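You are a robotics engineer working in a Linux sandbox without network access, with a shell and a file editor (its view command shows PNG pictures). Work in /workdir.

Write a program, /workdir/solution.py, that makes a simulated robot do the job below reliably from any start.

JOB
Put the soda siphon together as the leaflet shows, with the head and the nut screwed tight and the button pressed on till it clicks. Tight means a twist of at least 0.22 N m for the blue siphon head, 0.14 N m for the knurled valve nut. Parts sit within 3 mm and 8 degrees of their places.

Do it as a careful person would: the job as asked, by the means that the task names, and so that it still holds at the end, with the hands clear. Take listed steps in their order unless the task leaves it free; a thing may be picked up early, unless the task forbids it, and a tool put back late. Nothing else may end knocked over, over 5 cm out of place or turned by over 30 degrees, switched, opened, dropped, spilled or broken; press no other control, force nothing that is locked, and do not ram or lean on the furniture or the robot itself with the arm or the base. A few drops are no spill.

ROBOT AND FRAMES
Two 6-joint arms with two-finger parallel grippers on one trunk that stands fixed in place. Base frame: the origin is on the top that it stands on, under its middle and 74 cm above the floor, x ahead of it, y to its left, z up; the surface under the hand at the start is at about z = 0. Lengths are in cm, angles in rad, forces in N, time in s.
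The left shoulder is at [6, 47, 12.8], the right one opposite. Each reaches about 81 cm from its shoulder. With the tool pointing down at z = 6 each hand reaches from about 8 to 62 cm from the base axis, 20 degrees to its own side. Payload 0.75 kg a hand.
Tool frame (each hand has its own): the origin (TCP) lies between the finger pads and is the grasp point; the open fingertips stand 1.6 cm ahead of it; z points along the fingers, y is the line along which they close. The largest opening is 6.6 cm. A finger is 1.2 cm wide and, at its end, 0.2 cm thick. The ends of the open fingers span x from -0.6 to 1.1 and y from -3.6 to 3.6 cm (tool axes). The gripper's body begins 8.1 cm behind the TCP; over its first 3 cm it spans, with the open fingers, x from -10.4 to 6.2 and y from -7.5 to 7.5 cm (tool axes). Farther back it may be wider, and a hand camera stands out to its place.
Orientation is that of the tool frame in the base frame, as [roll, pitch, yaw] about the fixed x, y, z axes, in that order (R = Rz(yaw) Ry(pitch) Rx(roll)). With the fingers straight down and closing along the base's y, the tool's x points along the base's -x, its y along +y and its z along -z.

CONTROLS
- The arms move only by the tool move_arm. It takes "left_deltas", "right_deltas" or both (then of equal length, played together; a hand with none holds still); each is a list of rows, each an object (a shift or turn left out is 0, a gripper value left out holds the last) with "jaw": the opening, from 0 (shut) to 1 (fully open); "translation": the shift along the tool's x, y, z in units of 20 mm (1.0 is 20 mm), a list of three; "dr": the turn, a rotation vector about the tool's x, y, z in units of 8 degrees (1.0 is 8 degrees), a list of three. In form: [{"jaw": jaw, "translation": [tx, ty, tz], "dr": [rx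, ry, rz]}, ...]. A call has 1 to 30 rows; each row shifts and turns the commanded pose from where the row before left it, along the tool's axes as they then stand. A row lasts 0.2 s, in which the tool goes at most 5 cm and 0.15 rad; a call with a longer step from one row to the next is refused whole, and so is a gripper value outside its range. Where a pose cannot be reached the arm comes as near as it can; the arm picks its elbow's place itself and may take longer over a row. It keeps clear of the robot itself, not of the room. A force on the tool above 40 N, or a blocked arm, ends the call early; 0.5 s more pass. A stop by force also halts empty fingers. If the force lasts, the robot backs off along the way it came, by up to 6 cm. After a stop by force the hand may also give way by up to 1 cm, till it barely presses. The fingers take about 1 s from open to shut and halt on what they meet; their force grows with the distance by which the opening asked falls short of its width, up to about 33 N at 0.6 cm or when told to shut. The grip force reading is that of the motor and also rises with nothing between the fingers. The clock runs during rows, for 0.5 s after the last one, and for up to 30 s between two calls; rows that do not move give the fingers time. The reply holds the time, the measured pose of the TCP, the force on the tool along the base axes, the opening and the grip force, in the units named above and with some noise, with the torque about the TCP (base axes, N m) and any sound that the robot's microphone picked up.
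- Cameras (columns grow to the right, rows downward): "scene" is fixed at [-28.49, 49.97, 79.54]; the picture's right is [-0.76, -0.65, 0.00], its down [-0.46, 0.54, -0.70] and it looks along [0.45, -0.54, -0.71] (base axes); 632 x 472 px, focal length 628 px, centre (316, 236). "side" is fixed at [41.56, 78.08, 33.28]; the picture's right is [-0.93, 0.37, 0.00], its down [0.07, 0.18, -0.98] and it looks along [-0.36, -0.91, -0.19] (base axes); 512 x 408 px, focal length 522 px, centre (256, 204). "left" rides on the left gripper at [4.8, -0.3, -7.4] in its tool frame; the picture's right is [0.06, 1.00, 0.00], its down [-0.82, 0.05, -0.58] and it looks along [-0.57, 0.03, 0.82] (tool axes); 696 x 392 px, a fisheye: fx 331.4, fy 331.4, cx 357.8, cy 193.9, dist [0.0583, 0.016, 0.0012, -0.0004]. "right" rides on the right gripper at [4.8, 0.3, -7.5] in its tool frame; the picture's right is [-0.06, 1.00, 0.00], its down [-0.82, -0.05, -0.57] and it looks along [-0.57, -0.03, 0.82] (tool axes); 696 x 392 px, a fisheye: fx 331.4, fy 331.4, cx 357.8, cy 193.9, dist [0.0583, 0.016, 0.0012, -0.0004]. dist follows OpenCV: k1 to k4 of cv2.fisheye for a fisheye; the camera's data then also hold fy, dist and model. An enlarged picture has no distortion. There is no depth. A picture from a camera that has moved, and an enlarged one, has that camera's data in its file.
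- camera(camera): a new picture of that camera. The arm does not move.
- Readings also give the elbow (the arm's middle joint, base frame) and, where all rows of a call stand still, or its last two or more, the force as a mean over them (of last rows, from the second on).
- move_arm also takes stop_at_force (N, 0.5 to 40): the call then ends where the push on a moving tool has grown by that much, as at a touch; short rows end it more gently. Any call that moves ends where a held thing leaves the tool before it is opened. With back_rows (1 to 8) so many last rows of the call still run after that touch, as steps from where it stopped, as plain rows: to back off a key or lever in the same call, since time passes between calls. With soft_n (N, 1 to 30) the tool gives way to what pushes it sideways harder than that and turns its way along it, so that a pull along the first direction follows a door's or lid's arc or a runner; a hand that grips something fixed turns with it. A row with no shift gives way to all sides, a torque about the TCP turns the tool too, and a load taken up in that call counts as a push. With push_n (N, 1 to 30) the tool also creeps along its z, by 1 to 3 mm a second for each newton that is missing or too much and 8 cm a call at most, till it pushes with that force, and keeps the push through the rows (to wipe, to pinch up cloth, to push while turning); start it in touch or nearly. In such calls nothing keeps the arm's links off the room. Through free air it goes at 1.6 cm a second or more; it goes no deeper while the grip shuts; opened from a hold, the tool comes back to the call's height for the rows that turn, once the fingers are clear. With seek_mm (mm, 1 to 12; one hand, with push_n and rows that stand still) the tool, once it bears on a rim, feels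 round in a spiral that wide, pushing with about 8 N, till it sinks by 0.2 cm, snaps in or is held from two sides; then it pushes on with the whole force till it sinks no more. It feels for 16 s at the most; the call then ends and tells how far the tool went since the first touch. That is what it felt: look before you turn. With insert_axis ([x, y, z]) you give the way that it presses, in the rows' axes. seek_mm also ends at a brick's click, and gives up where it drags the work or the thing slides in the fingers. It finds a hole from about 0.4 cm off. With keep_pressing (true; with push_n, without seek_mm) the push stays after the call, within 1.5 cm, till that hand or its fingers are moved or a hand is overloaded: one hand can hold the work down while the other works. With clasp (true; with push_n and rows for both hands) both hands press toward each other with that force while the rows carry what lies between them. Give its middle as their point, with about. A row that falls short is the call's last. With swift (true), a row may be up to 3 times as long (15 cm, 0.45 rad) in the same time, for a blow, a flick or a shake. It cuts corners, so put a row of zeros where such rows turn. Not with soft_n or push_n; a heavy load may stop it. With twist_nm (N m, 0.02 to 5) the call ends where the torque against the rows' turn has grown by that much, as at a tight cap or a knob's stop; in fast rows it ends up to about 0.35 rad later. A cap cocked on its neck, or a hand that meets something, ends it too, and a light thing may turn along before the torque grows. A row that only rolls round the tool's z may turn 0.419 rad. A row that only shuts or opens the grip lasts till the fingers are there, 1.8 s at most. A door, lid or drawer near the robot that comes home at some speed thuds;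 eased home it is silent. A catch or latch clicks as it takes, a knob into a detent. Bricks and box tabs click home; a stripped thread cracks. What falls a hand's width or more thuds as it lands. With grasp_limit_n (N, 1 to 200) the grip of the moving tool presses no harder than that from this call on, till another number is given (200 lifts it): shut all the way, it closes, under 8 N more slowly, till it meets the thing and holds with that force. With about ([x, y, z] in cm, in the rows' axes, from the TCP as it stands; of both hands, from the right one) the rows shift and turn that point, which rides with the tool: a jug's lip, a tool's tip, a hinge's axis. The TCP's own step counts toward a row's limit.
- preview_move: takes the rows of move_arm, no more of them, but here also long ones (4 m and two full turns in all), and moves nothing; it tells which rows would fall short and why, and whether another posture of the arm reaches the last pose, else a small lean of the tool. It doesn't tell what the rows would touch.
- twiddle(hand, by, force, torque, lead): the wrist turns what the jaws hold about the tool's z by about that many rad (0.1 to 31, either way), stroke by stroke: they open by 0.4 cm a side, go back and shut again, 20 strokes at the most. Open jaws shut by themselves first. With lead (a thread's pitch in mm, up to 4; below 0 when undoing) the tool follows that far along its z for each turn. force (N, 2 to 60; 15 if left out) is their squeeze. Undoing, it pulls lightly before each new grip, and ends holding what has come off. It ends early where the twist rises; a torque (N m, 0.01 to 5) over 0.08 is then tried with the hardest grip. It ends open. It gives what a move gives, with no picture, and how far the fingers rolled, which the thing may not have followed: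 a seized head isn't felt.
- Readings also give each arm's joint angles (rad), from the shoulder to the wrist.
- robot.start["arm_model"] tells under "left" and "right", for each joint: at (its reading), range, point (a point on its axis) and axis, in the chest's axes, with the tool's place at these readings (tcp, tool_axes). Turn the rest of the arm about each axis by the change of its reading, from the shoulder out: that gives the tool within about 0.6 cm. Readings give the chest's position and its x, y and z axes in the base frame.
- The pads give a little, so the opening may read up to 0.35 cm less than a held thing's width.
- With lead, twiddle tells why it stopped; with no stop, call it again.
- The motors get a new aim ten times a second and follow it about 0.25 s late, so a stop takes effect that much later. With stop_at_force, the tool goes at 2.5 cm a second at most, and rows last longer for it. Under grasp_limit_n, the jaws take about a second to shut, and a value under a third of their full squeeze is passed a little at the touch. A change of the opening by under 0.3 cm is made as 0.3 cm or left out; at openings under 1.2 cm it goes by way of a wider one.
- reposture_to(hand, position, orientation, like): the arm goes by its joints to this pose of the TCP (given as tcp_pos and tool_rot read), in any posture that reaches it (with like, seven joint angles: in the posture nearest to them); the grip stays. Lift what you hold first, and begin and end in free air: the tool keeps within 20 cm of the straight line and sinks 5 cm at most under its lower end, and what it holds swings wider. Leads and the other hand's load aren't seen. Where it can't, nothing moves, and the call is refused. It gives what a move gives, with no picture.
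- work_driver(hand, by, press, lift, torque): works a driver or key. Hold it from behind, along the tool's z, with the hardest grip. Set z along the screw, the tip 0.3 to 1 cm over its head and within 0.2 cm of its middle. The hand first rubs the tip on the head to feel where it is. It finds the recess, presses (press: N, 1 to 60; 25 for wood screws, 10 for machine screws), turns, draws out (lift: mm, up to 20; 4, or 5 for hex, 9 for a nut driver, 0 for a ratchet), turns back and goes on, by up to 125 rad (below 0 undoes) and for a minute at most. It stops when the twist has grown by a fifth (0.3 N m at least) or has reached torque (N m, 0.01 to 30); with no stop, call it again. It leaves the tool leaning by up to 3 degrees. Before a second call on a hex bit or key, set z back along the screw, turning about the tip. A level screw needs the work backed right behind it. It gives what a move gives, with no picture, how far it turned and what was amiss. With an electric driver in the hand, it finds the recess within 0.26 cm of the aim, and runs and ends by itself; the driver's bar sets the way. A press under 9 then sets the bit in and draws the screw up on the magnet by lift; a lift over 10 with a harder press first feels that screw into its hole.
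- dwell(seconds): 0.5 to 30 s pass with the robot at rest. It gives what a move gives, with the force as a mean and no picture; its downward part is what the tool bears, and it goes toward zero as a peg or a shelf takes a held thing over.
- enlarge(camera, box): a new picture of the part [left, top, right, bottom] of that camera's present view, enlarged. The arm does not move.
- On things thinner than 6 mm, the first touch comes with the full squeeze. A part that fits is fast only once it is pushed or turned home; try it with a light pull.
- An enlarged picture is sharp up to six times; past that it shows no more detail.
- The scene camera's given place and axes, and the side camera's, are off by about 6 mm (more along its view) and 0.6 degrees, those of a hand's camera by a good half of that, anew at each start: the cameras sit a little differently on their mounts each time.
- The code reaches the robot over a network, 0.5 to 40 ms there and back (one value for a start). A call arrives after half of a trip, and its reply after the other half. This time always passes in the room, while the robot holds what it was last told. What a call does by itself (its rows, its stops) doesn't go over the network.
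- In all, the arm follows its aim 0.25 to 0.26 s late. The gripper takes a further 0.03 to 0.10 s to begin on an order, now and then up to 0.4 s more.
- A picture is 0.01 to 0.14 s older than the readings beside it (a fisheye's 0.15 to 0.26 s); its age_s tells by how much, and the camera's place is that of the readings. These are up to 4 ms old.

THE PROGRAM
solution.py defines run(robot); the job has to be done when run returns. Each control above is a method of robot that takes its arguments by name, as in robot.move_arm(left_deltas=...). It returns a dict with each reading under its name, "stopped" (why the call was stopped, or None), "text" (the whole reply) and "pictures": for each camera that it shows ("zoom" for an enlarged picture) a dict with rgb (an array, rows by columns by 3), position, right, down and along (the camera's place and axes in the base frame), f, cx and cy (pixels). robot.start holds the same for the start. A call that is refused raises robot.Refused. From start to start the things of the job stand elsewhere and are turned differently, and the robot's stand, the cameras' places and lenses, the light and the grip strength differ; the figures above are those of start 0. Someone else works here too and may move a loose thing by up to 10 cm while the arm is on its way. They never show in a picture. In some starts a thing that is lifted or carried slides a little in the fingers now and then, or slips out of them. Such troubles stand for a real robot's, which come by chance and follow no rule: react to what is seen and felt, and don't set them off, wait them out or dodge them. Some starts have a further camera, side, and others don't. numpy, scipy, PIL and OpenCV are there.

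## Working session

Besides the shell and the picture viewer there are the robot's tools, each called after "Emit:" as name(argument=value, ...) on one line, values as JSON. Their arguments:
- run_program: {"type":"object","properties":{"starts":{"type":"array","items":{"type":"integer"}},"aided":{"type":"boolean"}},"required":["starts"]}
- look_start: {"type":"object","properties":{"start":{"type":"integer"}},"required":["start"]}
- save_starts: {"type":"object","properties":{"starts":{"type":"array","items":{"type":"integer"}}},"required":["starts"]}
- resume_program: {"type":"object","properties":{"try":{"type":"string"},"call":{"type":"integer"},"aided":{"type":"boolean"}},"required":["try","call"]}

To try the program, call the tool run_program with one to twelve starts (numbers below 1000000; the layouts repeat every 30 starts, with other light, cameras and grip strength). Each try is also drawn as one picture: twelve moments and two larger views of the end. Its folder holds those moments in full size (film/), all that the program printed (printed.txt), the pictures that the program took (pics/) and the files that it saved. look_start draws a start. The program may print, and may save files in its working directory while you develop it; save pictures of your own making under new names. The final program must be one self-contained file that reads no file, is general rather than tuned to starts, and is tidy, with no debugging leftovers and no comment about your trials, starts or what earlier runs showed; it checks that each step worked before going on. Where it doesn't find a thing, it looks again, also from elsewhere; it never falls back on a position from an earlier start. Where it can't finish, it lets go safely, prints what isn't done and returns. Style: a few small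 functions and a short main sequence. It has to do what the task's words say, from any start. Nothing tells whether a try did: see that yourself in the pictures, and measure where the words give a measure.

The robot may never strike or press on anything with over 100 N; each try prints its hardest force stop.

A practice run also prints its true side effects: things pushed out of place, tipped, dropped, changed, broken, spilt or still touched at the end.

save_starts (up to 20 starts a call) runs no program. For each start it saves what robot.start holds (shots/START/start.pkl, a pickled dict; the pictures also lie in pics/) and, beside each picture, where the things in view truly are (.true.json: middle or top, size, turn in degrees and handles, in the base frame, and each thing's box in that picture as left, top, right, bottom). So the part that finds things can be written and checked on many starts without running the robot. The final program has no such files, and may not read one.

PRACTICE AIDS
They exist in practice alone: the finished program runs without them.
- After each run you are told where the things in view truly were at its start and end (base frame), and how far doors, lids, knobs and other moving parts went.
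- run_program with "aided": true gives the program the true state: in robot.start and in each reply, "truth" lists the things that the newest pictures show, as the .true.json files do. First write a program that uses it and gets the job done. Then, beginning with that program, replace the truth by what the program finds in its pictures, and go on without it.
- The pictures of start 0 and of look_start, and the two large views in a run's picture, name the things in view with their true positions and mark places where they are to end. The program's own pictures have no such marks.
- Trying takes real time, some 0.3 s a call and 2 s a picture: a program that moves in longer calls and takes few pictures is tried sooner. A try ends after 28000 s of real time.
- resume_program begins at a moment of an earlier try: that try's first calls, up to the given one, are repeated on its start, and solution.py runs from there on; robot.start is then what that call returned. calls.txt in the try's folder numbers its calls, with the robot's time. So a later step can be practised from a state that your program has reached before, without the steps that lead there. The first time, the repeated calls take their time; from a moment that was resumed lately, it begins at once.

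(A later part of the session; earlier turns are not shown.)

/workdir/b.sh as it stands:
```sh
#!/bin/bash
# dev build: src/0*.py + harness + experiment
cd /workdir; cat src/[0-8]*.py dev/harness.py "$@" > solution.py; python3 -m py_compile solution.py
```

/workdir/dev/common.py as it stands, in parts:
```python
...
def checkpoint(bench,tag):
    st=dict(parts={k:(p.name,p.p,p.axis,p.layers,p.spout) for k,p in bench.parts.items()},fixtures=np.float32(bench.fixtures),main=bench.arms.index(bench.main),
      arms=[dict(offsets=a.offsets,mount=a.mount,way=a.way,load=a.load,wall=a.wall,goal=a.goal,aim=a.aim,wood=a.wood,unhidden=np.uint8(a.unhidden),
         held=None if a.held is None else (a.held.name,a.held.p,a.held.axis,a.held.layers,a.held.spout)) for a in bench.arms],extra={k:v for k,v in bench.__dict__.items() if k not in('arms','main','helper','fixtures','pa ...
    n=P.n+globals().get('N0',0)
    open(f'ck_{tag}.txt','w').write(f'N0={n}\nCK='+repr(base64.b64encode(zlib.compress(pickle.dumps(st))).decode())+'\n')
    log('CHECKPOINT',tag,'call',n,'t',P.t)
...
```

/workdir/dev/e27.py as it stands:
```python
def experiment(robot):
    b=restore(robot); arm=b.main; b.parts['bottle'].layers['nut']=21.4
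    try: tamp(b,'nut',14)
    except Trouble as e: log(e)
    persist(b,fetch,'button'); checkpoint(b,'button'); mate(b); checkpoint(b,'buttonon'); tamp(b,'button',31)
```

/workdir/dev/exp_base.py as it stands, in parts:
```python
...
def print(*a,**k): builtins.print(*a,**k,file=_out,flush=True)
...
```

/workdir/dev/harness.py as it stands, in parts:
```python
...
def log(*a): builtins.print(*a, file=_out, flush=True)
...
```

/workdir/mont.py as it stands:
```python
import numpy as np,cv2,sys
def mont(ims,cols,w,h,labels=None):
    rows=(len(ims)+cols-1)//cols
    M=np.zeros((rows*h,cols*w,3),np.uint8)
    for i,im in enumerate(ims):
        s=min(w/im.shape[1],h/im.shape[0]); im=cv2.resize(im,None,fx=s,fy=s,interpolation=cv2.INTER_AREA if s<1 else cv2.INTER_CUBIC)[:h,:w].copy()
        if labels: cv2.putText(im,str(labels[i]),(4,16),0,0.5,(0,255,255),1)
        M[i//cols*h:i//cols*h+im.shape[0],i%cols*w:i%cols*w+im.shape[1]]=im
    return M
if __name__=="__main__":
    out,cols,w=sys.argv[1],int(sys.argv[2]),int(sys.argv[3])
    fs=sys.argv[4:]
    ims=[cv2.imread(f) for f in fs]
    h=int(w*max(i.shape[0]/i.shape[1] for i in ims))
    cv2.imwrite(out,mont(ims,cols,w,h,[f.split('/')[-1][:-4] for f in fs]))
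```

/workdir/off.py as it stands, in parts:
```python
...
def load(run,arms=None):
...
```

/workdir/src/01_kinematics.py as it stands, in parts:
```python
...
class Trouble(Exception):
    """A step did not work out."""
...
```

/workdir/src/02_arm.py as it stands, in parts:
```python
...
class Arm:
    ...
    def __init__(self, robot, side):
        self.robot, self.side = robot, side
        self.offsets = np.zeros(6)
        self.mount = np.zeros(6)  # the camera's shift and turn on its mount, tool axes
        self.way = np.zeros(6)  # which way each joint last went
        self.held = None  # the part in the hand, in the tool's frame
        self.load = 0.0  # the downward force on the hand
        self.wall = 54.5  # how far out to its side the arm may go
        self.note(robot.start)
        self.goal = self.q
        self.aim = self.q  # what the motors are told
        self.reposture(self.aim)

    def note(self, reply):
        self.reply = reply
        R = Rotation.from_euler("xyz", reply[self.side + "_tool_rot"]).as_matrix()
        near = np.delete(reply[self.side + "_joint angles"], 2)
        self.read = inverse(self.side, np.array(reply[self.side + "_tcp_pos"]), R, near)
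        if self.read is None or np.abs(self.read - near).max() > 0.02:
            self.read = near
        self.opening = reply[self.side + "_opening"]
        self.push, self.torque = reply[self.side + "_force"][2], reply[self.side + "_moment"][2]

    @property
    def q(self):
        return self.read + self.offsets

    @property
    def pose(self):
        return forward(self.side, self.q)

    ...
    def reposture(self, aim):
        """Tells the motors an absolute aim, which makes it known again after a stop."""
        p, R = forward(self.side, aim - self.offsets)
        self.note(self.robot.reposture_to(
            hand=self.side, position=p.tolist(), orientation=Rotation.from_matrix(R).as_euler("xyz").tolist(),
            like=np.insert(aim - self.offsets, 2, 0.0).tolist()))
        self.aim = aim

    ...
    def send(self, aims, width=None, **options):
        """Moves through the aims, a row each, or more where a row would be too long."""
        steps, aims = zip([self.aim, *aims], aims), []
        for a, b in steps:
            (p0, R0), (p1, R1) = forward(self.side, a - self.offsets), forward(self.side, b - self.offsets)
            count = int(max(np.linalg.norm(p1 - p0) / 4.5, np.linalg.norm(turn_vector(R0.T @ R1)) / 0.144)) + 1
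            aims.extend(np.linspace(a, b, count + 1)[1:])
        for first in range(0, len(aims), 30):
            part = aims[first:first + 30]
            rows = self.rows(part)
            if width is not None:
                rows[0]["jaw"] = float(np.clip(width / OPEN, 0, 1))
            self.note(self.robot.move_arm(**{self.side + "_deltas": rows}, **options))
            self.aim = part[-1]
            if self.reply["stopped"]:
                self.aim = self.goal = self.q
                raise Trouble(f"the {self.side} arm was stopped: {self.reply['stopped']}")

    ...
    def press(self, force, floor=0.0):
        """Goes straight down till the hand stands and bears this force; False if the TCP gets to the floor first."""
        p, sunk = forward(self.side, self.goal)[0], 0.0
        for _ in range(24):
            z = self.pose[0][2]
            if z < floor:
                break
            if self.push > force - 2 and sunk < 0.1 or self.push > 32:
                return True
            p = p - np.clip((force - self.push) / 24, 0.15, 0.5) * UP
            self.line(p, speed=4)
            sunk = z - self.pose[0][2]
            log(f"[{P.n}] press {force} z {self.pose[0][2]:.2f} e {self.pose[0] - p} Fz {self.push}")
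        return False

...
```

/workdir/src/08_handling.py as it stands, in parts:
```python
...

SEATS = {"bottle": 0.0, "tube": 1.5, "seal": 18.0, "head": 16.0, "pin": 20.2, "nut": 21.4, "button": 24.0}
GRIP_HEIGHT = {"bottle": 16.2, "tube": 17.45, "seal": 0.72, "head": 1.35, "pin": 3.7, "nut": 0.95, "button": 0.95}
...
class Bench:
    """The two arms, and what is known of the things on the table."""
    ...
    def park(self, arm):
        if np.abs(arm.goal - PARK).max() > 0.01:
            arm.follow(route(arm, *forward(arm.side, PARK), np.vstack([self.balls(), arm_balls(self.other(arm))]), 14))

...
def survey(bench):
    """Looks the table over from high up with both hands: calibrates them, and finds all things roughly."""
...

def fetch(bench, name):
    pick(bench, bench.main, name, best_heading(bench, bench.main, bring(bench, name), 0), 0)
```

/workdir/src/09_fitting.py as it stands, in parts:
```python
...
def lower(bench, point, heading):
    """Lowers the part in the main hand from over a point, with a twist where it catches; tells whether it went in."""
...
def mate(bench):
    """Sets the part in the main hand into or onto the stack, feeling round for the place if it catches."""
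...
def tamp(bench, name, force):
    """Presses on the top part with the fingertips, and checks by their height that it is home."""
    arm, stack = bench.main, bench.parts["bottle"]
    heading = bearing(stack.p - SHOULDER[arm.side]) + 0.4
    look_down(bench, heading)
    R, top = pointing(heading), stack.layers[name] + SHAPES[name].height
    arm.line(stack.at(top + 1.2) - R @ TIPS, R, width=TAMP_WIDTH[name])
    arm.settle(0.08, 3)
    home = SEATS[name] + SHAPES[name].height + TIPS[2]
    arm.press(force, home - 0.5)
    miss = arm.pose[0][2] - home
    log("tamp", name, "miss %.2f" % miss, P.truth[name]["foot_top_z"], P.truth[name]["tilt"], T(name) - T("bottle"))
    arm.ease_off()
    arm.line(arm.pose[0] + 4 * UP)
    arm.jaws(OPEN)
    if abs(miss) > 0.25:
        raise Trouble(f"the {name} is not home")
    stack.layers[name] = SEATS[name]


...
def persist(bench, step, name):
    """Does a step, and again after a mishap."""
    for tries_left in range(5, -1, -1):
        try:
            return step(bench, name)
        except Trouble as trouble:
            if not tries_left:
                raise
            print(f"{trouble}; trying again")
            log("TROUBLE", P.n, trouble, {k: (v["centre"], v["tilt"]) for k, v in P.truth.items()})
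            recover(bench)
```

```bash
cd /workdir; cat dev/harness.py dev/common.py dev/e27.py; cat off.py; ls runs | tail -30; ls runs/021_start48; cat runs/021_start48/out.txt | cut -c1-220 | tail -50
```

```text
# ---- DEV HARNESS
import builtins, pickle, time, traceback
_out = open('out.txt', 'w')
np.set_printoptions(precision=2, suppress=True, linewidth=200)
def log(*a): builtins.print(*a, file=_out, flush=True)
class Proxy:
    def __init__(s, robot):
        s._r = robot; s.start = robot.start; s.Refused = robot.Refused; s.log = [('start', {}, dict(robot.start))]; s.n = 0; s.truth = {}; s.t = 0
        s._t(robot.start)
    def _t(s, r):
        for t in r.get('truth') or []: s.truth[t['name'].split()[-1]] = t
        s.t = r.get('time_s', s.t)
    def __getattr__(s, name):
        f = getattr(s._r, name)
        def g(**k):
            s.n += 1
            try: r = f(**k)
            except s.Refused as e:
                log(f'[{s.n}] REFUSED', name, e); raise
            r2 = dict(r)
            if r.get('pictures'): r2['pictures'] = {c: {a: b for a, b in p.items() if a != 'rgb'} for c, p in r['pictures'].items()}
            s.log.append((name, dict(k, n=s.n), r2)); s._t(r)
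            if r.get('stopped'): log(f'[{s.n}] STOPPED', r['stopped'])
            for l in r['text'].split('\n'):
                if 'sound' in l.lower() or 'heard' in l.lower(): log(f'[{s.n}] SOUND', l)
            return r
        return g
def run(robot):
    global P
    P = Proxy(robot); t0 = time.time()
    try: experiment(P)
    except Exception: log(traceback.format_exc()); builtins.print(traceback.format_exc()[-600:])
    finally:
        pickle.dump(P.log, open('log.pkl', 'wb')); log('wall %.0f s cpu %.0f s' % (time.time() - t0, time.process_time()))
def show(arm, tag=''):
    p, R = arm.pose; pg, Rg = forward(arm.side, arm.goal)
    log(f'[{P.n}]', tag, 'p', p, 'e', p - pg, 'er', np.degrees(turn_vector(R @ Rg.T)), 'lag', np.round((arm.aim - arm.q) * 1000).astype(int), 'F', arm.reply[arm.side + '_force'], 'M', arm.reply[arm.side + '_moment'], 'o', arm.opening, arm.reply[arm.side + '_gripper_force'])
import base64, zlib
def T(name): return np.array(P.truth[name]['centre'],float)
def terr(part):
    t=P.truth.get(part.name)
    if t is None: return ''
    c=np.array(t['centre'],float)
    return 'terr %s tilt %s'%(part.at(part.shape.height/2)-c,t['tilt'])
def checkpoint(bench,tag):
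    st=dict(parts={k:(p.name,p.p,p.axis,p.layers,p.spout) for k,p in bench.parts.items()},fixtures=np.float32(bench.fixtures),main=bench.arms.index(bench.main),
      arms=[dict(offsets=a.offsets,mount=a.mount,way=a.way,load=a.load,wall=a.wall,goal=a.goal,aim=a.aim,wood=a.wood,unhidden=np.uint8(a.unhidden),
         held=None if a.held is None else (a.held.name,a.held.p,a.held.axis,a.held.layers,a.held.spout)) for a in bench.arms],extra={k:v for k,v in bench.__dict__.items() if k not in('arms','main','helper','fixtures','parts')})
    n=P.n+globals().get('N0',0)
    open(f'ck_{tag}.txt','w').write(f'N0={n}\nCK='+repr(base64.b64encode(zlib.compress(pickle.dumps(st))).decode())+'\n')
    log('CHECKPOINT',tag,'call',n,'t',P.t)
def restore(robot):
    st=pickle.loads(zlib.decompress(base64.b64decode(CK)))
    rp=Arm.reposture; Arm.reposture=lambda s,aim:None
    b=Bench(robot); Arm.reposture=rp
    b.parts={k:Part(*v) for k,v in st['parts'].items()}; b.fixtures=np.float64(st['fixtures']); b.main=b.arms[st['main']]; b.helper=b.other(b.main); b.__dict__.update(st['extra'])
    for a,d in zip(b.arms,st['arms']):
        a.__dict__.update(d); a.unhidden=np.float32(a.unhidden); a.held=None if d['held'] is None else Part(*d['held']); a.look()
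    return b
def experiment(robot):
    b=restore(robot); arm=b.main; b.parts['bottle'].layers['nut']=21.4
    try: tamp(b,'nut',14)
    except Trouble as e: log(e)
    persist(b,fetch,'button'); checkpoint(b,'button'); mate(b); checkpoint(b,'buttonon'); tamp(b,'button',31)
# offline helpers
import glob,pickle,sys,time,json,os
for f in sorted(glob.glob('/workdir/src/[0-8]*.py')): exec(compile(open(f).read(),f,'exec'))
np.set_printoptions(precision=2,suppress=True,linewidth=200)
from mont import mont
class FakeArm(Arm):
    def __init__(s,side):
        s.side=side;s.offsets=np.zeros(6);s.mount=np.zeros(6);s.aim=s.goal=np.zeros(6);s.load=0;s.held=None;s.wall=54.5;s.way=np.zeros(6)
def load(run,arms=None):
    "all pictures of a run as Views (attribute n = call number)"
    log=pickle.load(open(run+'/log.pkl','rb'));arms=arms or [FakeArm('left'),FakeArm('right')];views=[];truth={};files=[f for f in sorted(glob.glob(run+'/pics/*.png'),key=lambda f:int(os.path.basename(f).split('_')[0])) if not os.path.basename(f).startswith('000_')]
    files=files[len(files)-sum(n in('camera','enlarge') for n,_,_ in log):]
    for i,(name,k,r) in enumerate(log):
        if 'left_tcp_pos' in r:
            for a in arms: a.note(r)
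        for t in r.get('truth') or []: truth[t['name'].split()[-1]]=t
        if name in('camera','enlarge'):
            c='zoom' if name=='enlarge' else k['camera'];p=dict(r['pictures'][c])
            f=files.pop(0);assert f.endswith(c+'.png'),(f,c)
            if 'rgb' not in p: p['rgb']=cv2.imread(f)[...,::-1].copy()
            arm={'left':arms[0],'right':arms[1]}.get(k['camera'])
            v=View(p,arm);v.n=k.get('n',i);v.file=f;v.cam=k['camera'];v.truth=dict(truth);v.opening=arm.opening if arm else None;views.append(v)
    return arms,views,truth
def draw(v,parts,blockers=(),im=None,col=(0,255,0)):
    im=np.ascontiguousarray(np.clip(255*(v.rgb[...,::-1]/255.)**.8,0,255).astype(np.uint8)) if im is None else im
    for p in parts:
        pts,_=p.edges(v,[b for b in list(blockers)+list(parts) if b is not p])
        for u in v.project(pts): cv2.circle(im,(int(round(u[0]*4)),int(round(u[1]*4))),5,col,-1,cv2.LINE_AA,2)
    return im
def calarms(f):
    d={};exec(open(f).read(),d);arms=[FakeArm('left'),FakeArm('right')]
    for a,(o,m) in zip(arms,d['CAL']): a.offsets=np.array(o);a.mount=np.array(m)
    return arms
def loadcal(run):
    arms=[FakeArm('left'),FakeArm('right')]
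    cal=eval([l for l in open(run+'/out.txt') if l.startswith('CAL')][0][4:])
    for a,(o,m) in zip(arms,cal): a.offsets=np.array(o);a.mount=np.array(m)
    return load(run,arms)
import base64,zlib
def ck(f):
    d={};exec(open(f).read(),d);return pickle.loads(zlib.decompress(base64.b64decode(d['CK'])))
def loadck(run,f=None):
    st=ck(f or sorted(glob.glob(run+'/ck_*.txt'))[0]);arms=[FakeArm('left'),FakeArm('right')]
    for a,d in zip(arms,st['arms']): a.offsets,a.mount,a.wood,a.unhidden=d['offsets'],d['mount'],d['wood'],np.float32(d['unhidden'])
    return load(run,arms)
class VF(Fingers):
    def __init__(s,v): (s.p,s.R),s.opening=v.tool,v.opening
006_start9
007_start17
007_start4
007_start9
008_start2
008_start9
009_start9
010_start9
011_start9
012_start32
012_start33
012_start35
012_start37
012_start43
012_start46
012_start48
012_start52
012_start53
012_start55
012_start57
012_start59
013_start48
014_start48
015_start48
016_start48
017_start48
018_start48
019_start48
020_start48
021_start48
calls.txt
ck_button.txt
ck_buttonon.txt
film
film.png
log.pkl
out.txt
pics
printed.txt
solution.py
[8] press 14 z 25.57 e [ 0.03 -0.04 -0.03] Fz 7.3
[9] press 14 z 25.40 e [-0.13  0.05  0.08] Fz 6.6
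[10] press 14 z 24.97 e [-0.01  0.01 -0.05] Fz 6.5
[11] press 14 z 24.78 e [0.04 0.02 0.08] Fz 15.5
[12] press 14 z 24.78 e [0.03 0.01 0.23] Fz 10.0
[13] press 14 z 24.78 e [ 0.02 -0.01  0.4 ] Fz 12.7
tamp nut miss 0.08 [21.4, 23.1] 0 [ 0.   0.  13.5]
find button 21 [12.   27.    0.82] [12.16 26.99 -0.05] [0. 0. 1.] 0.97 terr [ 0.06 -0.01 -0.03] tilt 0
move button left (np.float64(0.3728215995771187), 0.3) [12.72  0.19  2.06] [-1.43 47.29  2.06 -1.01  0.3 ]
pick button 24 left 0.37 0.3 [12.15 27.15 -0.04] [-0.01  0.17  0.01] 0.84 terr [ 0.05  0.15 -0.02] tilt 0
[26] at grip p [11.85 27.    2.05] e [-0.02 -0.04  0.04] er [-0.18  0.2  -0.2 ] lag [-2  6  1 -6 -2 11] F [-1.9, -2.0, 8.7] M [0.36, -0.03, 0.15] o 6.59 0.1
[27] gripped p [11.92 27.01  2.  ] e [ 0.05 -0.03 -0.01] er [-0.18  0.2  -0.02] lag [ 2  4  1 -5  1 10] F [-0.3, 0.5, 11.0] M [0.06, 0.05, 0.08] o 2.48 30.0
[28] lifted p [11.75 26.95  5.  ] e [-0.12 -0.1  -0.01] er [0.14 0.16 0.06] lag [  0 -26 -11  -1   3  -4] F [0.9, -1.1, -11.8] M [-0.32, 0.01, -0.17] o 2.48 30.1
[32] press 9 z 2.55 e [ 0.   -0.    0.15] Fz 6.3
[33] press 9 z 2.44 e [ 0.04 -0.25  0.19] Fz 1.0
[34] press 9 z 1.99 e [-0.02 -0.06  0.08] Fz 5.7
[35] press 9 z 1.95 e [-0.02 -0.05  0.19] Fz 10.3
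[35] put p [12.7   0.14  1.95] e [-0.02 -0.05  0.19] er [-0.14 -0.13 -0.05] lag [ 2 -2  3  5 -7 -6] F [2.7, -3.9, 10.3] M [0.5, 0.06, -0.16] o 2.48 30.0
find button 43 [12.45 -0.09  0.82] [12.45  0.07  0.01] [0. 0. 1.] 0.89 terr [-0.05  0.07  0.03] tilt 0
pick button 46 right 0.49 0 [12.53  0.11 -0.02] [ 0.08  0.05 -0.03] 0.87 terr [0.03 0.11 0.  ] tilt 0
[51] at grip p [12.51 -0.03  1.72] e [-0.03 -0.14 -0.21] er [-0.29  0.11 -0.13] lag [ -2 -43   0   1   5  -4] F [1.8, 14.8, -5.2] M [0.37, -0.19, 0.03] o 6.59 0.1
TROUBLE 52 the fingers missed the button {'bottle': ([20.0, -21.3, 8.8], 0), 'pin': ([20.0, -21.3, 22.5], 0), 'head': ([18.6, -20.3, 19.3], 0), 'nut': ([20.0, -21.3, 22.3], 0), 'button': ([14.8, 9.6, 0.8], 0), 'leaflet':
find button 59 [12.45  0.07  0.83] [13.49  1.43  1.29] [ 1.   -0.03  0.03] 0.4 terr [-0.49 -8.19  0.51] tilt 0
find button 60 [14.85  9.27  0.  ] [14.76  9.65 -0.01] [0. 0. 1.] 0.86 terr [-0.04  0.05  0.01] tilt 0
pick button 63 right 1.42 0 [14.82  9.6  -0.03] [ 0.06 -0.05 -0.01] 0.87 terr [ 0.02 -0.   -0.  ] tilt 0
[67] at grip p [14.76  9.59  1.87] e [-0.06 -0.01 -0.05] er [-0.01 -0.05  0.07] lag [  1 -43 -17   5   6  -7] F [0.0, -4.9, -7.1] M [0.43, -0.16, -0.01] o 6.59 0.0
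[68] gripped p [14.69  9.65  2.08] e [-0.13  0.05  0.16] er [0.11 0.01 0.36] lag [  1 -42 -12   4   2  -3] F [1.2, -1.0, -0.7] M [0.32, -0.14, 0.03] o 2.48 29.6
[69] lifted p [14.84  9.58  4.69] e [ 0.02 -0.02 -0.24] er [-0.01 -0.05 -0.15] lag [ -3 -48 -24   4  13   1] F [-0.6, 1.0, -8.4] M [0.43, -0.11, 0.06] o 2.48 29.7
CHECKPOINT button call 559 t 873.8
held button 72 [-0.06  0.17  2.14] [ 0.02  0.   -1.  ] was [-0.02  0.    1.9 ] [ 0. -0. -1.] 0.88 terr [ 0.15  0.14 -0.04] tilt 0
stack 73 [ 20.16 -21.29   0.05] [0.04 0.05 0.05] 0.61 terr [ 0.16  0.01 -0.  ] tilt 0
[75] above p [ 20.3  -21.36  27.62] e [-0.02 -0.03 -0.02] er [-0.    0.16  0.19] lag [  4 -26 -15   0   3   1] F [2.0, 0.8, -7.1] M [0.32, -0.3, -0.04] o 2.48 30.1
[76] press 13 z 27.12 e [-0.05 -0.07 -0.02] Fz 7.7
[77] press 13 z 26.87 e [-0.05 -0.04 -0.05] Fz 7.3
[78] press 13 z 26.63 e [-0.04  0.   -0.05] Fz 6.8
[79] press 13 z 26.39 e [-0.05  0.   -0.03] Fz 7.8
[80] press 13 z 26.27 e [ 0.08 -0.09  0.07] Fz 6.7
[81] press 13 z 26.05 e [-0.02 -0.01  0.11] Fz 9.5
[82] press 13 z 26.05 e [-0.04  0.01  0.25] Fz 11.1
bears at 23.91 [24.0, 25.7] 1 [ 0.  0. 16.]
CHECKPOINT buttonon call 575 t 894.6
look_down 88 [ 20.11 -21.3    0.08] [-0.02 -0.04  0.08] 0.68 terr [0.11 0.   0.03] tilt 0 23.9073015359217 [24.0, 25.7] 0 25.0
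[91] press 31 z 27.82 e [ 0.08 -0.04 -0.03] Fz 8.7
[92] press 31 z 27.37 e [ 0.03 -0.    0.02] Fz 8.2
[93] press 31 z 27.30 e [-0.02 -0.06  0.44] Fz 13.2
[94] SOUND heard: snap
[94] press 31 z 27.19 e [-0.02  0.01  0.84] Fz 29.9
[95] press 31 z 27.19 e [-0.01  0.03  0.99] Fz 32.0
tamp button miss -0.06 [23.9, 25.5] 1 [ 0.   0.  15.9]
wall 147 s cpu 13 s
```

```bash
cd /workdir; python3 -c "
import pickle
L=pickle.load(open('runs/021_start48/log.pkl','rb'))
for n,k,r in L:
    if r.get('heard') or 'heard' in r['text']: print(n,k.get('n'),{a:b for a,b in r.items() if a not in('truth','pictures')})
print(L[0][2].keys())
print(L[0][2]['truth'])
"; cat runs/021_start48/printed.txt | tail -20
```

```text
move_arm 94 {'stopped': None, 'text': "time_s: 903.0\nleft_tcp_pos: [33.89, 38.4, 31.9]\nleft_tool_rot: [3.124, 0.115, 2.749]\nleft_force: [1.3, -0.7, -0.2]\nleft_moment: [0.02, 0.0, 0.01]\nleft_opening: 6.55\nleft_gripper_force: 0.0\nleft_joint angles: [0.304, -0.258, 0.0, 1.545, -0.007, 1.74, -0.089]\nleft_elbow: [4.19, 47.62, 43.3]\nright_tcp_pos: [19.89, -21.37, 27.02]\nright_tool_rot: [-3.138, 0.019, -1.552]\nright_force: [4.1, 5.5, 29.9]\nright_moment: [-0.5, 0.28, 0.06]\nright_opening: 0.74\nright_gripper_force: 0.1\nright_joint angles: [1.072, -0.229, 0.0, 1.677, 0.005, 1.674, -0.518]\nright_elbow: [5.49, -47.9, 43.42]\nright joints allow a turn about the tool's z of: [3.491, -2.443]\nchest position: [0.0, 0.01, 12.82]\nchest axes: [[1.0, 0.0, 0.0002], [0.0, 1.0, -0.0002], [-0.0002, 0.0002, 1.0]]\nheard: snap", 'time_s': 903.0, 'left_tcp_pos': [33.89, 38.4, 31.9], 'left_tool_rot': [3.124, 0.115, 2.749], 'left_force': [1.3, -0.7, -0.2], 'left_moment': [0.02, 0.0, 0.01], 'left_opening': 6.55, 'left_gripper_force': 0.0, 'left_joint angles': [0.304, -0.258, 0.0, 1.545, -0.007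, 1.74, -0.089], 'left_elbow': [4.19, 47.62, 43.3], 'right_tcp_pos': [19.89, -21.37, 27.02], 'right_tool_rot': [-3.138, 0.019, -1.552], 'right_force': [4.1, 5.5, 29.9], 'right_moment': [-0.5, 0.28, 0.06], 'right_opening': 0.74, 'right_gripper_force': 0.1, 'right_joint angles': [1.072, -0.229, 0.0, 1.677, 0.005, 1.674, -0.518], 'right_elbow': [5.49, -47.9, 43.42], "right joints allow a turn about the tool's z of": [3.491, -2.443], 'chest position': [0.0, 0.01, 12.82], 'chest axes': [[1.0, 0.0, 0.0002], [0.0, 1.0, -0.0002], [-0.0002, 0.0002, 1.0]], 'heard': 'snap'}
dict_keys(['stopped', 'text', 'time_s', 'left_tcp_pos', 'left_tool_rot', 'left_force', 'left_moment', 'left_opening', 'left_gripper_force', 'left_joint angles', 'left_elbow', 'right_tcp_pos', 'right_tool_rot', 'right_force', 'right_moment', 'right_opening', 'right_gripper_force', 'right_joint angles', 'right_elbow', 'chest position', 'chest axes', '3.24 times; it has an f, cx and cy of its own', 'truth', 'pictures', 'arm_model'])
[{'name': 'steel siphon bottle', 'centre': [20.0, -21.3, 8.8], 'size': [9.6, 9.4, 17.5], 'yaw': 25.0, 'tilt': 0, 'foot_top_z': [0.0, 17.5]}, {'name': 'brass valve pin', 'centre': [20.0, -21.3, 22.5], 'size': [1.1, 1.1, 4.7], 'yaw': 4.0, 'tilt': 0, 'foot_top_z': [20.2, 24.9]}, {'name': 'blue siphon head', 'centre': [18.6, -20.3, 19.3], 'size': [8.4, 4.9, 6.6], 'yaw': 144.0, 'tilt': 0, 'foot_top_z': [16.0, 22.6]}, {'name': 'knurled valve nut', 'centre': [20.0, -21.3, 22.3], 'size': [3.2, 3.2, 1.7], 'yaw': 132.0, 'tilt': 0, 'foot_top_z': [21.4, 23.1]}, {'name': 'red thumb button', 'centre': [12.1, 27.0, 0.8], 'size': [2.6, 2.6, 1.6], 'yaw': -118.0, 'tilt': 0, 'foot_top_z': [0.0, 1.7]}, {'name': 'leaflet', 'centre': [-16.5, -7.9, 13.3], 'size': [42.0, 19.3, 26.5], 'yaw': 92.0, 'tilt': 0, 'foot_top_z':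 [0.0, 26.5]}]
the fingers missed the button; trying again
```

View /workdir/runs/021_start48/film.png

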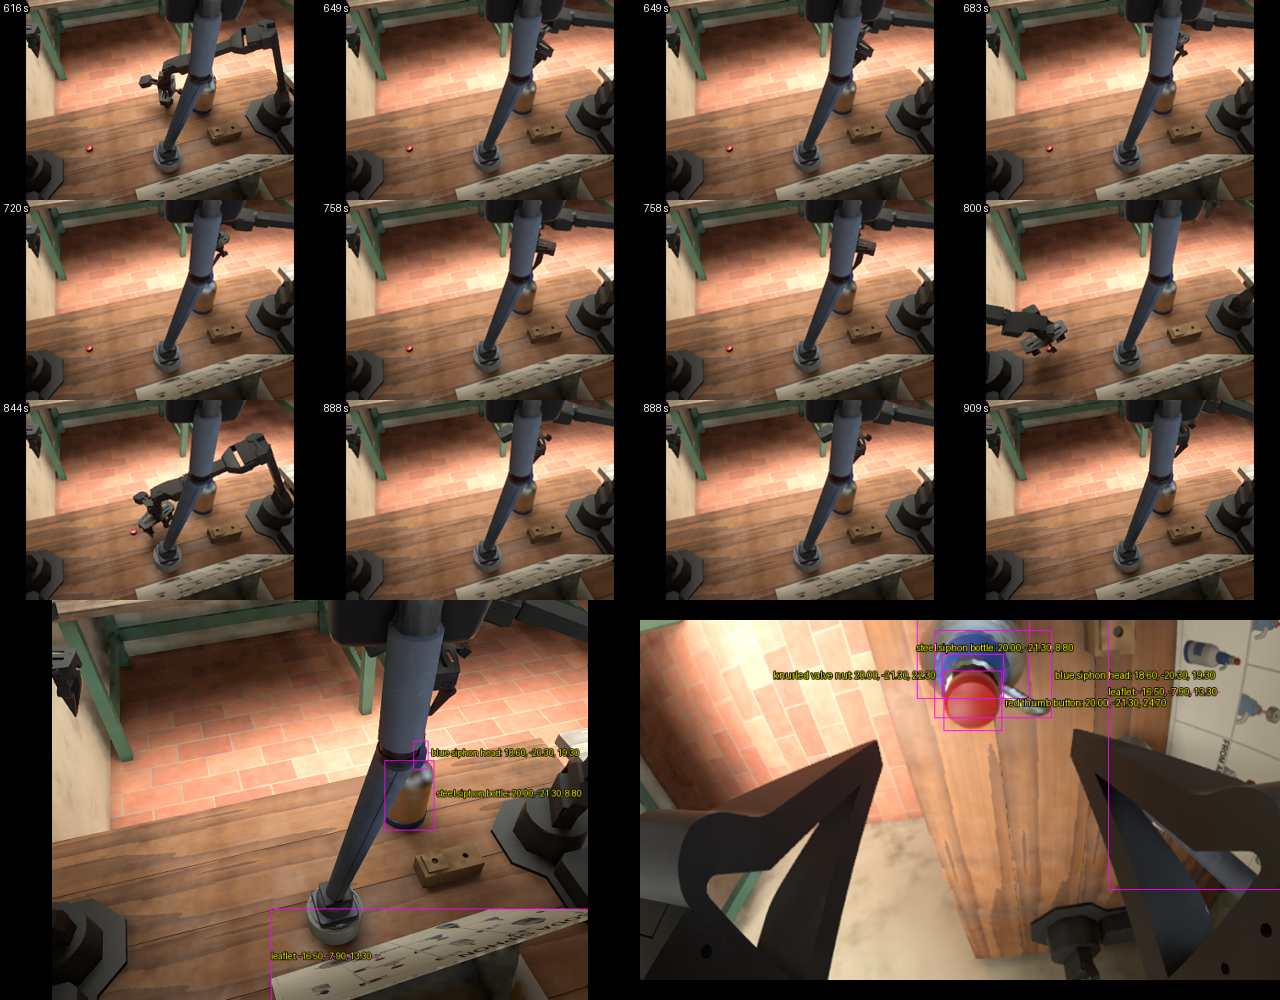

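```bash
cd /workdir; python3 - <<'E'
import re
def sub(f,a,b):
    s=open(f).read(); assert s.count(a)==1,(f,a,s.count(a)); open(f,'w').write(s.replace(a,b))
f='src/02_arm.py'
sub(f,'''        self.wall = 54.5  # how far out to its side the arm may go
''','''        self.wall = 54.5  # how far out to its side the arm may go
        self.heard = ""
''')
sub(f,'''        self.push, self.torque = reply[self.side + "_force"][2], reply[self.side + "_moment"][2]
''','''        self.push, self.torque = reply[self.side + "_force"][2], reply[self.side + "_moment"][2]
        self.heard += reply.get("heard") or ""

    def order(self, control, **arguments):
        try:
            self.note(control(**arguments))
        except self.robot.Refused as refusal:
            raise Trouble(f"the {self.side} arm refused a move: {refusal}") from None
''')
sub(f,'''        self.note(self.robot.reposture_to(
            hand=self.side, position=p.tolist(), orientation=Rotation.from_matrix(R).as_euler("xyz").tolist(),
            like=np.insert(aim - self.offsets, 2, 0.0).tolist()))
''','''        self.order(self.robot.reposture_to, hand=self.side, position=p.tolist(),
                   orientation=Rotation.from_matrix(R).as_euler("xyz").tolist(),
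                   like=np.insert(aim - self.offsets, 2, 0.0).tolist())
''')
sub(f,'''            self.note(self.robot.move_arm(**{self.side + "_deltas": rows}, **options))
''','''            self.order(self.robot.move_arm, **{self.side + "_deltas": rows}, **options)
''')
sub(f,"or self.push > 32:","or self.push > max(force, 32):")
f='src/08_handling.py'
sub(f,'"button": 24.0}','"button": 23.87}')
f='src/09_fitting.py'
sub(f,'''    arm.press(force, home - 0.5)
''','''    arm.press(force, home - 0.5)
    if name == "button" and "snap" not in arm.heard:
        arm.press(37, home - 0.5)
''')
sub(f,'''    if abs(miss) > 0.25:
''','''    if abs(miss) > 0.25 or name == "button" and "snap" not in arm.heard:
''')
sub(f,'''            fetch(bench, name)
        mate(bench)
''','''            fetch(bench, name)
        checkpoint(bench, name + "_held")
        bench.main.heard = ""
        mate(bench)
        checkpoint(bench, name + "_on")
''')
sub(f,'''            return step(bench, name)
''','''            checkpoint(bench, name + str(tries_left))
            return step(bench, name)
''')
open('src/10_main.py','w').write('''

# ---------------------------------------------------------------- the job

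def stand_down(bench):
    """Sets down what a hand still holds, and takes both hands away."""
    for arm in bench.arms:
        try:
            bench.park(arm)
        except Trouble as trouble:
            print(trouble)


def run(robot):
    bench, undone = Bench(robot), list(SEATS)
    try:
        survey(bench)
        while undone:
            persist(bench, bring if undone[0] == "bottle" else install, undone[0])
            del undone[0]
    except Trouble as trouble:
        print(f"{trouble}. Not done: {', '.join(undone)}")
    stand_down(bench)
''')
s=open('dev/harness.py').read()
s=s.replace("def run(robot):\n    global P","job=run\ndef run(robot):\n    global P")
s=s.replace("            if r.get('stopped'): log","            if r.get('heard'): log(f'[{s.n}] HEARD', r['heard'])\n            if r.get('stopped'): log")
s=s.replace("""            for l in r['text'].split('\\n'):
                if 'sound' in l.lower() or 'heard' in l.lower(): log(f'[{s.n}] SOUND', l)
""","")
open('dev/harness.py','w').write(s)
open('dev/full.py','w').write("def experiment(robot): job(robot)\n")
E
sed -i 's#src/\[0-8\]\*.py#src/[01]*.py#' b.sh off.py; cat b.sh; head -3 off.py
./b.sh dev/common.py dev/full.py
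```

```text
#!/bin/bash
# dev build: src/0*.py + harness + experiment
cd /workdir; cat src/[01]*.py dev/harness.py "$@" > solution.py; python3 -m py_compile solution.py
# offline helpers
import glob,pickle,sys,time,json,os
for f in sorted(glob.glob('/workdir/src/[01]*.py')): exec(compile(open(f).read(),f,'exec'))
```

Emit:
run_program(starts=[60,61,62,63], aided=true)

```text
start 60: the program ran to its end; ended at 291 s after 200 calls; force stops 0; side effects: sif tube is still touched; picture: runs/022_start60/film.png
truly, at the start (base frame, cm): steel siphon bottle middle [12.4, 6.1, 8.8], turned -92.0 degrees; dip tube middle [21.0, 32.2, 9.2], turned -90.0 degrees; red neck seal middle [7.1, 22.2, 0.5], turned -30.0 degrees; brass valve pin middle [21.0, 25.8, 6.4], turned -90.0 degrees; blue siphon head middle [19.4, -5.2, 1.6], turned 176.0 degrees; knurled valve nut middle [5.4, -13.4, 0.9], turned 58.0 degrees; red thumb button middle [19.3, -25.5, 0.8], turned 66.0 degrees; leaflet middle [42.5, 9.4, 13.3], turned -88.0 degrees
truly, at the end (base frame, cm): steel siphon bottle middle [15.3, 12.2, 8.8], turned -92.0 degrees; dip tube middle [34.5, 38.1, 21.9], turned -62.0 degrees; red neck seal middle [7.1, 22.2, 0.5], turned -30.0 degrees; brass valve pin middle [21.0, 25.8, 6.4], turned -90.0 degrees; blue siphon head middle [19.4, -5.2, 1.6], turned 176.0 degrees; knurled valve nut middle [5.4, -13.4, 0.9], turned 58.0 degrees; red thumb button middle [19.3, -25.5, 0.8], turned 66.0 degrees; leaflet middle [42.5, 9.4, 13.3], turned -88.0 degrees
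the tube does not go on; trying again
the left arm can't reach [15.6 11.8 39.7]. Not done: tube, seal, head, pin, nut, button

start 61: the program ran to its end; ended at 305 s after 208 calls; force stops 0; side effects: sif tube is still touched; picture: runs/022_start61/film.png
truly, at the start (base frame, cm): steel siphon bottle middle [9.1, 28.7, 8.8], turned 86.0 degrees; dip tube middle [21.0, 32.2, 9.2], turned -90.0 degrees; red neck seal middle [30.4, 10.8, 0.5], turned -162.0 degrees; brass valve pin middle [21.0, 25.8, 6.4], turned -90.0 degrees; blue siphon head middle [4.8, 15.0, 1.6], turned 31.0 degrees; knurled valve nut middle [18.3, -6.8, 0.9], turned -116.0 degrees; red thumb button middle [12.5, -7.3, 0.8], turned -86.0 degrees
truly, at the end (base frame, cm): steel siphon bottle middle [18.9, 13.6, 8.8], turned 91.0 degrees; dip tube middle [33.5, 38.3, 21.4], turned -73.0 degrees; red neck seal middle [30.4, 10.8, 0.5], turned -162.0 degrees; brass valve pin middle [21.0, 25.8, 6.4], turned -90.0 degrees; blue siphon head middle [4.8, 15.0, 1.6], turned 31.0 degrees; knurled valve nut middle [18.3, -6.8, 0.9], turned -116.0 degrees; red thumb button middle [12.5, -7.3, 0.8], turned -86.0 degrees
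the tube does not go on; trying again
the left arm can't reach [20.  13.6 40. ]. Not done: tube, seal, head, pin, nut, button

start 62: the program ran to its end; ended at 1095 s after 744 calls; force stops 1, the hardest at 40 N; side effects: none; picture: runs/022_start62/film.png
truly, at the start (base frame, cm): steel siphon bottle middle [13.7, -2.3, 8.8], turned -41.0 degrees; dip tube middle [4.0, -27.2, 9.2], turned 90.0 degrees; red neck seal middle [3.2, -7.7, 0.5], turned -156.0 degrees; brass valve pin middle [4.0, -20.8, 6.4], turned 90.0 degrees; blue siphon head middle [20.0, 10.2, 1.6], turned 9.0 degrees; knurled valve nut middle [19.3, 20.6, 0.9], turned 25.0 degrees; red thumb button middle [26.8, 20.7, 0.8], turned -82.0 degrees
truly, at the end (base frame, cm): steel siphon bottle middle [21.2, -19.1, 8.8], turned -89.0 degrees; dip tube middle [21.2, -19.2, 10.3], turned 31.0 degrees; red neck seal middle [21.3, -19.1, 18.3], turned -143.0 degrees; brass valve pin middle [21.2, -19.0, 22.5], turned 71.0 degrees; blue siphon head middle [22.3, -20.5, 19.3], turned -51.0 degrees; knurled valve nut middle [21.2, -19.1, 22.3], turned 141.0 degrees; red thumb button middle [21.2, -19.0, 24.7], turned -66.0 degrees
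the fingers missed the seal; trying again
the right arm was stopped: stopped in row 7 (right hand): the force on the tool passed its limit at 40 N (the readings are from after the stop); the commanded pose is now the measured one; trying again

start 63: the program ran to its end; ended at 1061 s after 709 calls; force stops 0; side effects: none; picture: runs/022_start63/film.png
truly, at the start (base frame, cm): steel siphon bottle middle [28.8, -1.1, 8.8], turned 11.0 degrees; dip tube middle [21.0, 22.2, 9.2], turned -90.0 degrees; red neck seal middle [15.3, -1.7, 0.5], turned -81.0 degrees; brass valve pin middle [21.0, 15.8, 6.4], turned -90.0 degrees; blue siphon head middle [1.1, -15.7, 1.6], turned -147.0 degrees; knurled valve nut middle [23.5, -37.7, 0.9], turned 35.0 degrees; red thumb button middle [17.2, -32.4, 0.8], turned -147.0 degrees; leaflet middle [48.2, -5.9, 13.3], turned -83.0 degrees
truly, at the end (base frame, cm): steel siphon bottle middle [5.0, 16.4, 8.8], turned -70.0 degrees; dip tube middle [4.9, 16.4, 10.3], turned -150.0 degrees; red neck seal middle [4.9, 16.4, 18.3], turned -150.0 degrees; brass valve pin middle [4.9, 16.3, 22.5], turned -124.0 degrees; blue siphon head middle [6.7, 16.1, 19.3], turned -8.0 degrees; knurled valve nut middle [5.0, 16.4, 22.3], turned -173.0 degrees; red thumb button middle [4.9, 16.3, 24.7], turned 104.0 degrees; leaflet middle [48.2, -5.9, 13.3], turned -83.0 degrees
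the tube finds nothing under it; trying again
```

```bash
ls /workdir/runs | tail -5
```

```text
021_start48
022_start60
022_start61
022_start62
022_start63
```

```bash
cd /workdir; cut -c1-200 runs/022_start60/out.txt | head -120
```

```text
CHECKPOINT bottle5 call 58 t 112.0
find bottle 63 [12.5   5.5   8.75] [12.55  5.69 -0.09] [0. 0. 1.] 0.69 terr [ 0.15 -0.41 -0.14] tilt 0
move bottle left (np.float64(-1.4135443355544022), 0) [15.5 12.  17.2] [-1.31 36.27 17.2   0.    0.  ]
pick bottle 66 left -1.41 0 [12.57  5.72 -0.16] [ 0.02  0.03 -0.07] 0.68 terr [ 0.17 -0.38 -0.21] tilt 0
[71] at grip p [12.57  5.72 17.03] e [-0.    0.   -0.01] er [ 0.16 -0.07 -0.09] lag [  2 -36 -13   4   0   3] F [0.3, 2.8, -7.8] M [-0.34, -0.16, -0.02] o 6.59 0.0
[72] gripped p [12.47  5.69 17.11] e [-0.1  -0.03  0.07] er [ 0.04 -0.04 -0.09] lag [  0 -35 -12   3   0   1] F [0.7, -1.2, -1.3] M [0.01, 0.06, -0.01] o 3.27 27.4
[73] lifted p [12.66  5.55 19.91] e [ 0.08 -0.17 -0.13] er [0.17 0.22 0.25] lag [ -1 -53 -14   0   2   2] F [-1.3, 0.7, -15.0] M [-0.34, -0.19, 0.01] o 3.27 27.5
[77] press 9 z 17.22 e [-0.06  0.02 -0.23] Fz 2.7
[78] press 9 z 17.20 e [-0.07  0.02  0.01] Fz 5.0
[79] press 9 z 17.20 e [-0.07  0.01  0.18] Fz 7.4
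[79] put p [15.43 12.01 17.2 ] e [-0.07  0.01  0.18] er [ 0.18  0.12 -0.17] lag [  2 -32   8   2 -15   6] F [4.5, -13.4, 7.4] M [0.5, 0.1, -0.04] o 3.27 27.0
find bottle 86 [15.38 12.01  8.75] [15.45 11.86 -0.01] [0. 0. 1.] 0.78 terr [ 0.15 -0.34 -0.06] tilt 0
CHECKPOINT tube5 call 86 t 161.2
find tube 90 [21.  31.5  9.2] [21.15 31.97  0.38] [0. 0. 1.] 0.75 terr [ 0.15 -0.23 -0.02] tilt 0
pick tube 93 left -0.78 0 [21.14 31.99  0.36] [-0.01  0.02 -0.02] 0.71 terr [ 0.14 -0.21 -0.04] tilt 0
[95] at grip p [21.22 31.94 18.84] e [ 0.08 -0.05  0.03] er [-0.18 -0.26  0.18] lag [ 3  4  2 -2 -1  0] F [-0.7, 0.9, 6.8] M [0.26, 0.29, 0.0] o 6.56 0.0
[96] gripped p [21.22 31.96 18.71] e [ 0.08 -0.03 -0.1 ] er [ 0.02 -0.05  0.18] lag [ 4  1  0 -2 -1  1] F [0.4, -0.3, 5.6] M [0.0, 0.02, -0.02] o 1.05 26.9
[97] lifted p [21.13 31.98 25.29] e [-0.01 -0.01 -0.02] er [-0.02 -0.33 -0.52] lag [ -1   6 -18   1   9   2] F [-6.3, 6.4, -11.5] M [-0.33, -0.18, 0.0] o 1.05 26.9
CHECKPOINT tube_held call 97 t 176.8
held tube 100 [-0.03  0.   18.17] [ 0.01  0.   -1.  ] was [ 0.19 -0.02 18.48] [-0.01  0.   -1.  ] 0.82 terr [ 0.13 -0.35 -0.22] tilt 1
stack 101 [15.46 11.91 -0.04] [ 0.01  0.05 -0.03] 0.73 terr [ 0.16 -0.29 -0.09] tilt 0
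[106] above p [15.59 11.67 36.15] e [ 0.05 -0.13 -0.12] er [ 0.18 -0.05  0.31] lag [ 2 -9  9 -4 -5 -2] F [0.0, 4.3, -0.2] M [-0.34, 0.01, -0.08] o 1.05 26.6
[107] press 13 z 35.65 e [-0.03 -0.13 -0.12] Fz 17.0
[108] press 13 z 35.59 e [ 0.03 -0.14 -0.03] Fz 16.9
bears at 17.42 [17.6, 35.2] 0 [ 0.1 -0.1 17.6]
[109] twist 0.40 z 17.33 j5 0.00 Fz 11.7 Mz 0.06 o 1.05
bears at 17.33 [17.5, 35.1] 0 [ 0.   0.  17.5]
[110] twist 0.40 z 17.33 j5 -0.40 Fz 11.0 Mz 0.09 o 1.05
[111] press 13 z 35.37 e [-0.01 -0.18 -0.1 ] Fz 15.9
[112] press 13 z 35.21 e [ 0.07 -0.12 -0.11] Fz 15.6
[113] press 13 z 35.05 e [ 0.08 -0.12 -0.12] Fz 15.8
[114] press 13 z 35.00 e [ 0.07 -0.08 -0.02] Fz 15.9
bears at 16.83 [17.0, 34.6] 0 [ 0.1  0.1 17. ]
held tube 119 [-0.02  0.01 18.07] [ 0.01  0.   -1.  ] was [-0.03  0.   18.17] [ 0.01  0.   -1.  ] 0.82 terr [ 0.13 -0.36 -0.09] tilt 0
stack 120 [15.44 11.9  -0.04] [-0.02 -0.01 -0.04] 0.74 terr [ 0.14 -0.3  -0.09] tilt 0
[125] above p [15.42 11.73 36.  ] e [ 0.01 -0.11 -0.17] er [-0.08  0.03  0.09] lag [ 3 -5 -1  1  0 -5] F [1.2, -5.4, 10.7] M [0.36, -0.03, 0.09] o 1.05 26.6
[126] press 13 z 35.93 e [-0.04 -0.11 -0.09] Fz 16.8
bears at 17.86 [17.9, 35.6] 0 [-0.1  0.1 18. ]
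[127] twist 0.40 z 17.85 j5 0.00 Fz 6.2 Mz 0.03 o 1.05
[128] press 13 z 35.63 e [ 0.02 -0.12 -0.11] Fz 17.1
[129] press 13 z 35.46 e [ 0.06 -0.14 -0.13] Fz 17.1
[130] press 13 z 35.35 e [ 0.05 -0.14 -0.09] Fz 16.6
[131] press 13 z 35.15 e [ 0.04 -0.13 -0.14] Fz 15.8
[132] press 13 z 34.98 e [ 0.06 -0.08 -0.15] Fz 16.7
[133] press 13 z 34.98 e [ 0.07 -0.09 -0.  ] Fz 15.2
bears at 16.91 [17.0, 34.6] 0 [ 0.   0.1 17. ]
[134] twist 0.40 z 16.83 j5 -0.39 Fz 15.1 Mz 0.07 o 1.05
bears at 16.83 [16.9, 34.5] 0 [ 0.   0.1 16.9]
held tube 139 [ 0.    0.09 18.07] [ 0.01 -0.   -1.  ] was [-0.02  0.01 18.07] [ 0.01  0.   -1.  ] 0.81 terr [ 0.12 -0.3  -0.13] tilt 0
stack 140 [15.47 11.91 -0.03] [ 0.03  0.02 -0.03] 0.75 terr [ 0.17 -0.29 -0.08] tilt 0
[145] above p [15.66 11.56 36.03] e [ 0.02 -0.07 -0.14] er [ 0.05  0.   -0.09] lag [ -3 -31  -4   3   0  -4] F [4.1, -17.2, 14.3] M [0.27, -0.05, 0.02] o 1.05 26.5
bears at 17.96 [18.0, 35.6] 0 [ 0.2 -0.2 18. ]
[146] twist 0.40 z 17.95 j5 0.00 Fz -13.3 Mz 0.0 o 1.05
[147] press 13 z 35.50 e [ 0.03 -0.17 -0.17] Fz 17.0
[148] press 13 z 35.38 e [ 0.02 -0.13 -0.13] Fz 16.0
[149] press 13 z 35.30 e [ 0.   -0.13 -0.07] Fz 17.2
bears at 17.23 [17.3, 34.9] 0 [ 0.2 -0.2 17.3]
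[150] twist 0.40 z 17.20 j5 -0.39 Fz 0.2 Mz 0.03 o 1.05
[151] press 13 z 34.73 e [ 0.   -0.06 -0.14] Fz 16.4
[152] press 13 z 34.73 e [0.   0.01 0.02] Fz 15.9
bears at 16.66 [16.7, 34.3] 0 [ 0.1 -0.1 16.7]
held tube 157 [-0.03  0.06 18.04] [ 0.01 -0.   -1.  ] was [ 0.    0.09 18.07] [ 0.01 -0.   -1.  ] 0.82 terr [ 0.1  -0.3  -0.06] tilt 0
stack 158 [15.45 11.91 -0.03] [-0.02 -0.   -0.03] 0.74 terr [ 0.15 -0.29 -0.08] tilt 0
[162] above p [15.44 11.62 36.18] e [0.01 0.01 0.03] er [ 0.01 -0.19  0.09] lag [  1   1 -17   1   5   2] F [-3.8, 18.0, -17.5] M [-0.4, 0.0, -0.09] o 1.05 27.0
[163] press 13 z 35.57 e [-0.03 -0.14 -0.07] Fz 15.7
[164] press 13 z 35.38 e [-0.02 -0.06 -0.12] Fz 16.8
[165] press 13 z 35.22 e [ 0.06 -0.07 -0.12] Fz 16.5
[166] press 13 z 35.12 e [ 0.08 -0.09 -0.07] Fz 16.6
bears at 17.08 [17.1, 34.7] 0 [ 0.1 -0.2 17.1]
[167] twist 0.40 z 17.09 j5 0.00 Fz -12.5 Mz 0.02 o 1.05
[168] press 13 z 34.55 e [-0.02 -0.09 -0.15] Fz 15.7
[169] press 13 z 34.44 e [-0.01 -0.12 -0.11] Fz 15.9
[170] press 13 z 34.30 e [-0.02 -0.14 -0.1 ] Fz 14.2
[171] press 13 z 34.12 e [ 0.07 -0.1  -0.12] Fz 14.1
[172] press 13 z 34.04 e [ 0.09 -0.12 -0.05] Fz 13.7
bears at 16.00 [16.0, 33.6] 0 [ 0.  -0.2 16. ]
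[173] twist 0.40 z 15.97 j5 -0.38 Fz -1.6 Mz -0.02 o 1.05
[174] press 13 z 33.47 e [ 0.05 -0.11 -0.13] Fz 14.4
[175] press 13 z 33.39 e [-0.02 -0.16 -0.06] Fz 14.4
bears at 15.34 [15.4, 33.0] 0 [-0.1 -0.2 15.4]
held tube 180 [-0.01  0.09 18.05] [ 0.01 -0.   -1.  ] was [-0.03  0.06 18.04] [ 0.01 -0.   -1.  ] 0.81 terr [ 0.1  -0.37 -0.12] tilt 0
stack 181 [15.44 11.9  -0.03] [-0.01 -0.01 -0.03] 0.75 terr [ 0.14 -0.3  -0.08] tilt 0
[186] above p [15.61 11.82 36.  ] e [ 0.05 -0.02 -0.15] er [0.08 0.17 0.09] lag [ -2 -33   0   2  -1  -6] F [5.4, -20.1, 15.9] M [0.39, 0.05, 0.11] o 1.05 26.7
bears at 17.95 [18.0, 35.6] 0 [ 0.1  0.1 18. ]
[187] twist 0.40 z 17.96 j5 0.00 Fz 6.4 Mz 0.05 o 1.05
[188] press 13 z 35.76 e [-0.03 -0.12 -0.11] Fz 17.2
[189] press 13 z 35.59 e [-0.03 -0.08 -0.14] Fz 17.2
[190] press 13 z 35.58 e [-0.03 -0.1   0.  ] Fz 14.7
bears at 17.53 [17.6, 35.2] 0 [ 0.   0.  17.6]
[191] twist 0.40 z 17.40 j5 -0.40 Fz 10.4 Mz 0.08 o 1.05
[192] press 13 z 35.30 e [-0.08 -0.17 -0.13] Fz 17.0
[193] press 13 z 35.18 e [-0.01 -0.15 -0.1 ] Fz 16.9
[194] press 13 z 35.01 e [ 0.07 -0.13 -0.11] Fz 15.6
[195] press 13 z 34.89 e [ 0.1  -0.1  -0.08] Fz 15.6
[196] press 13 z 34.75 e [-0.08 -0.11 -0.08] Fz 15.5
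[197] press 13 z 34.66 e [ 0.07 -0.07 -0.02] Fz 14.5
bears at 16.61 [16.6, 34.3] 0 [ 0.1  0.1 16.7]
TROUBLE 199 the tube does not go on {'bottle': ([15.3, 12.2, 8.8], 0), 'tube': ([15.4, 12.3, 27.5], 0), 'seal': ([7.1, 22.2, 0.5], 0), 'pin': ([21.0, 25.8, 6.4], 0), 'head': ([19.4, -5.2, 1.6], 105), 
wall 318 s cpu 23 s
```

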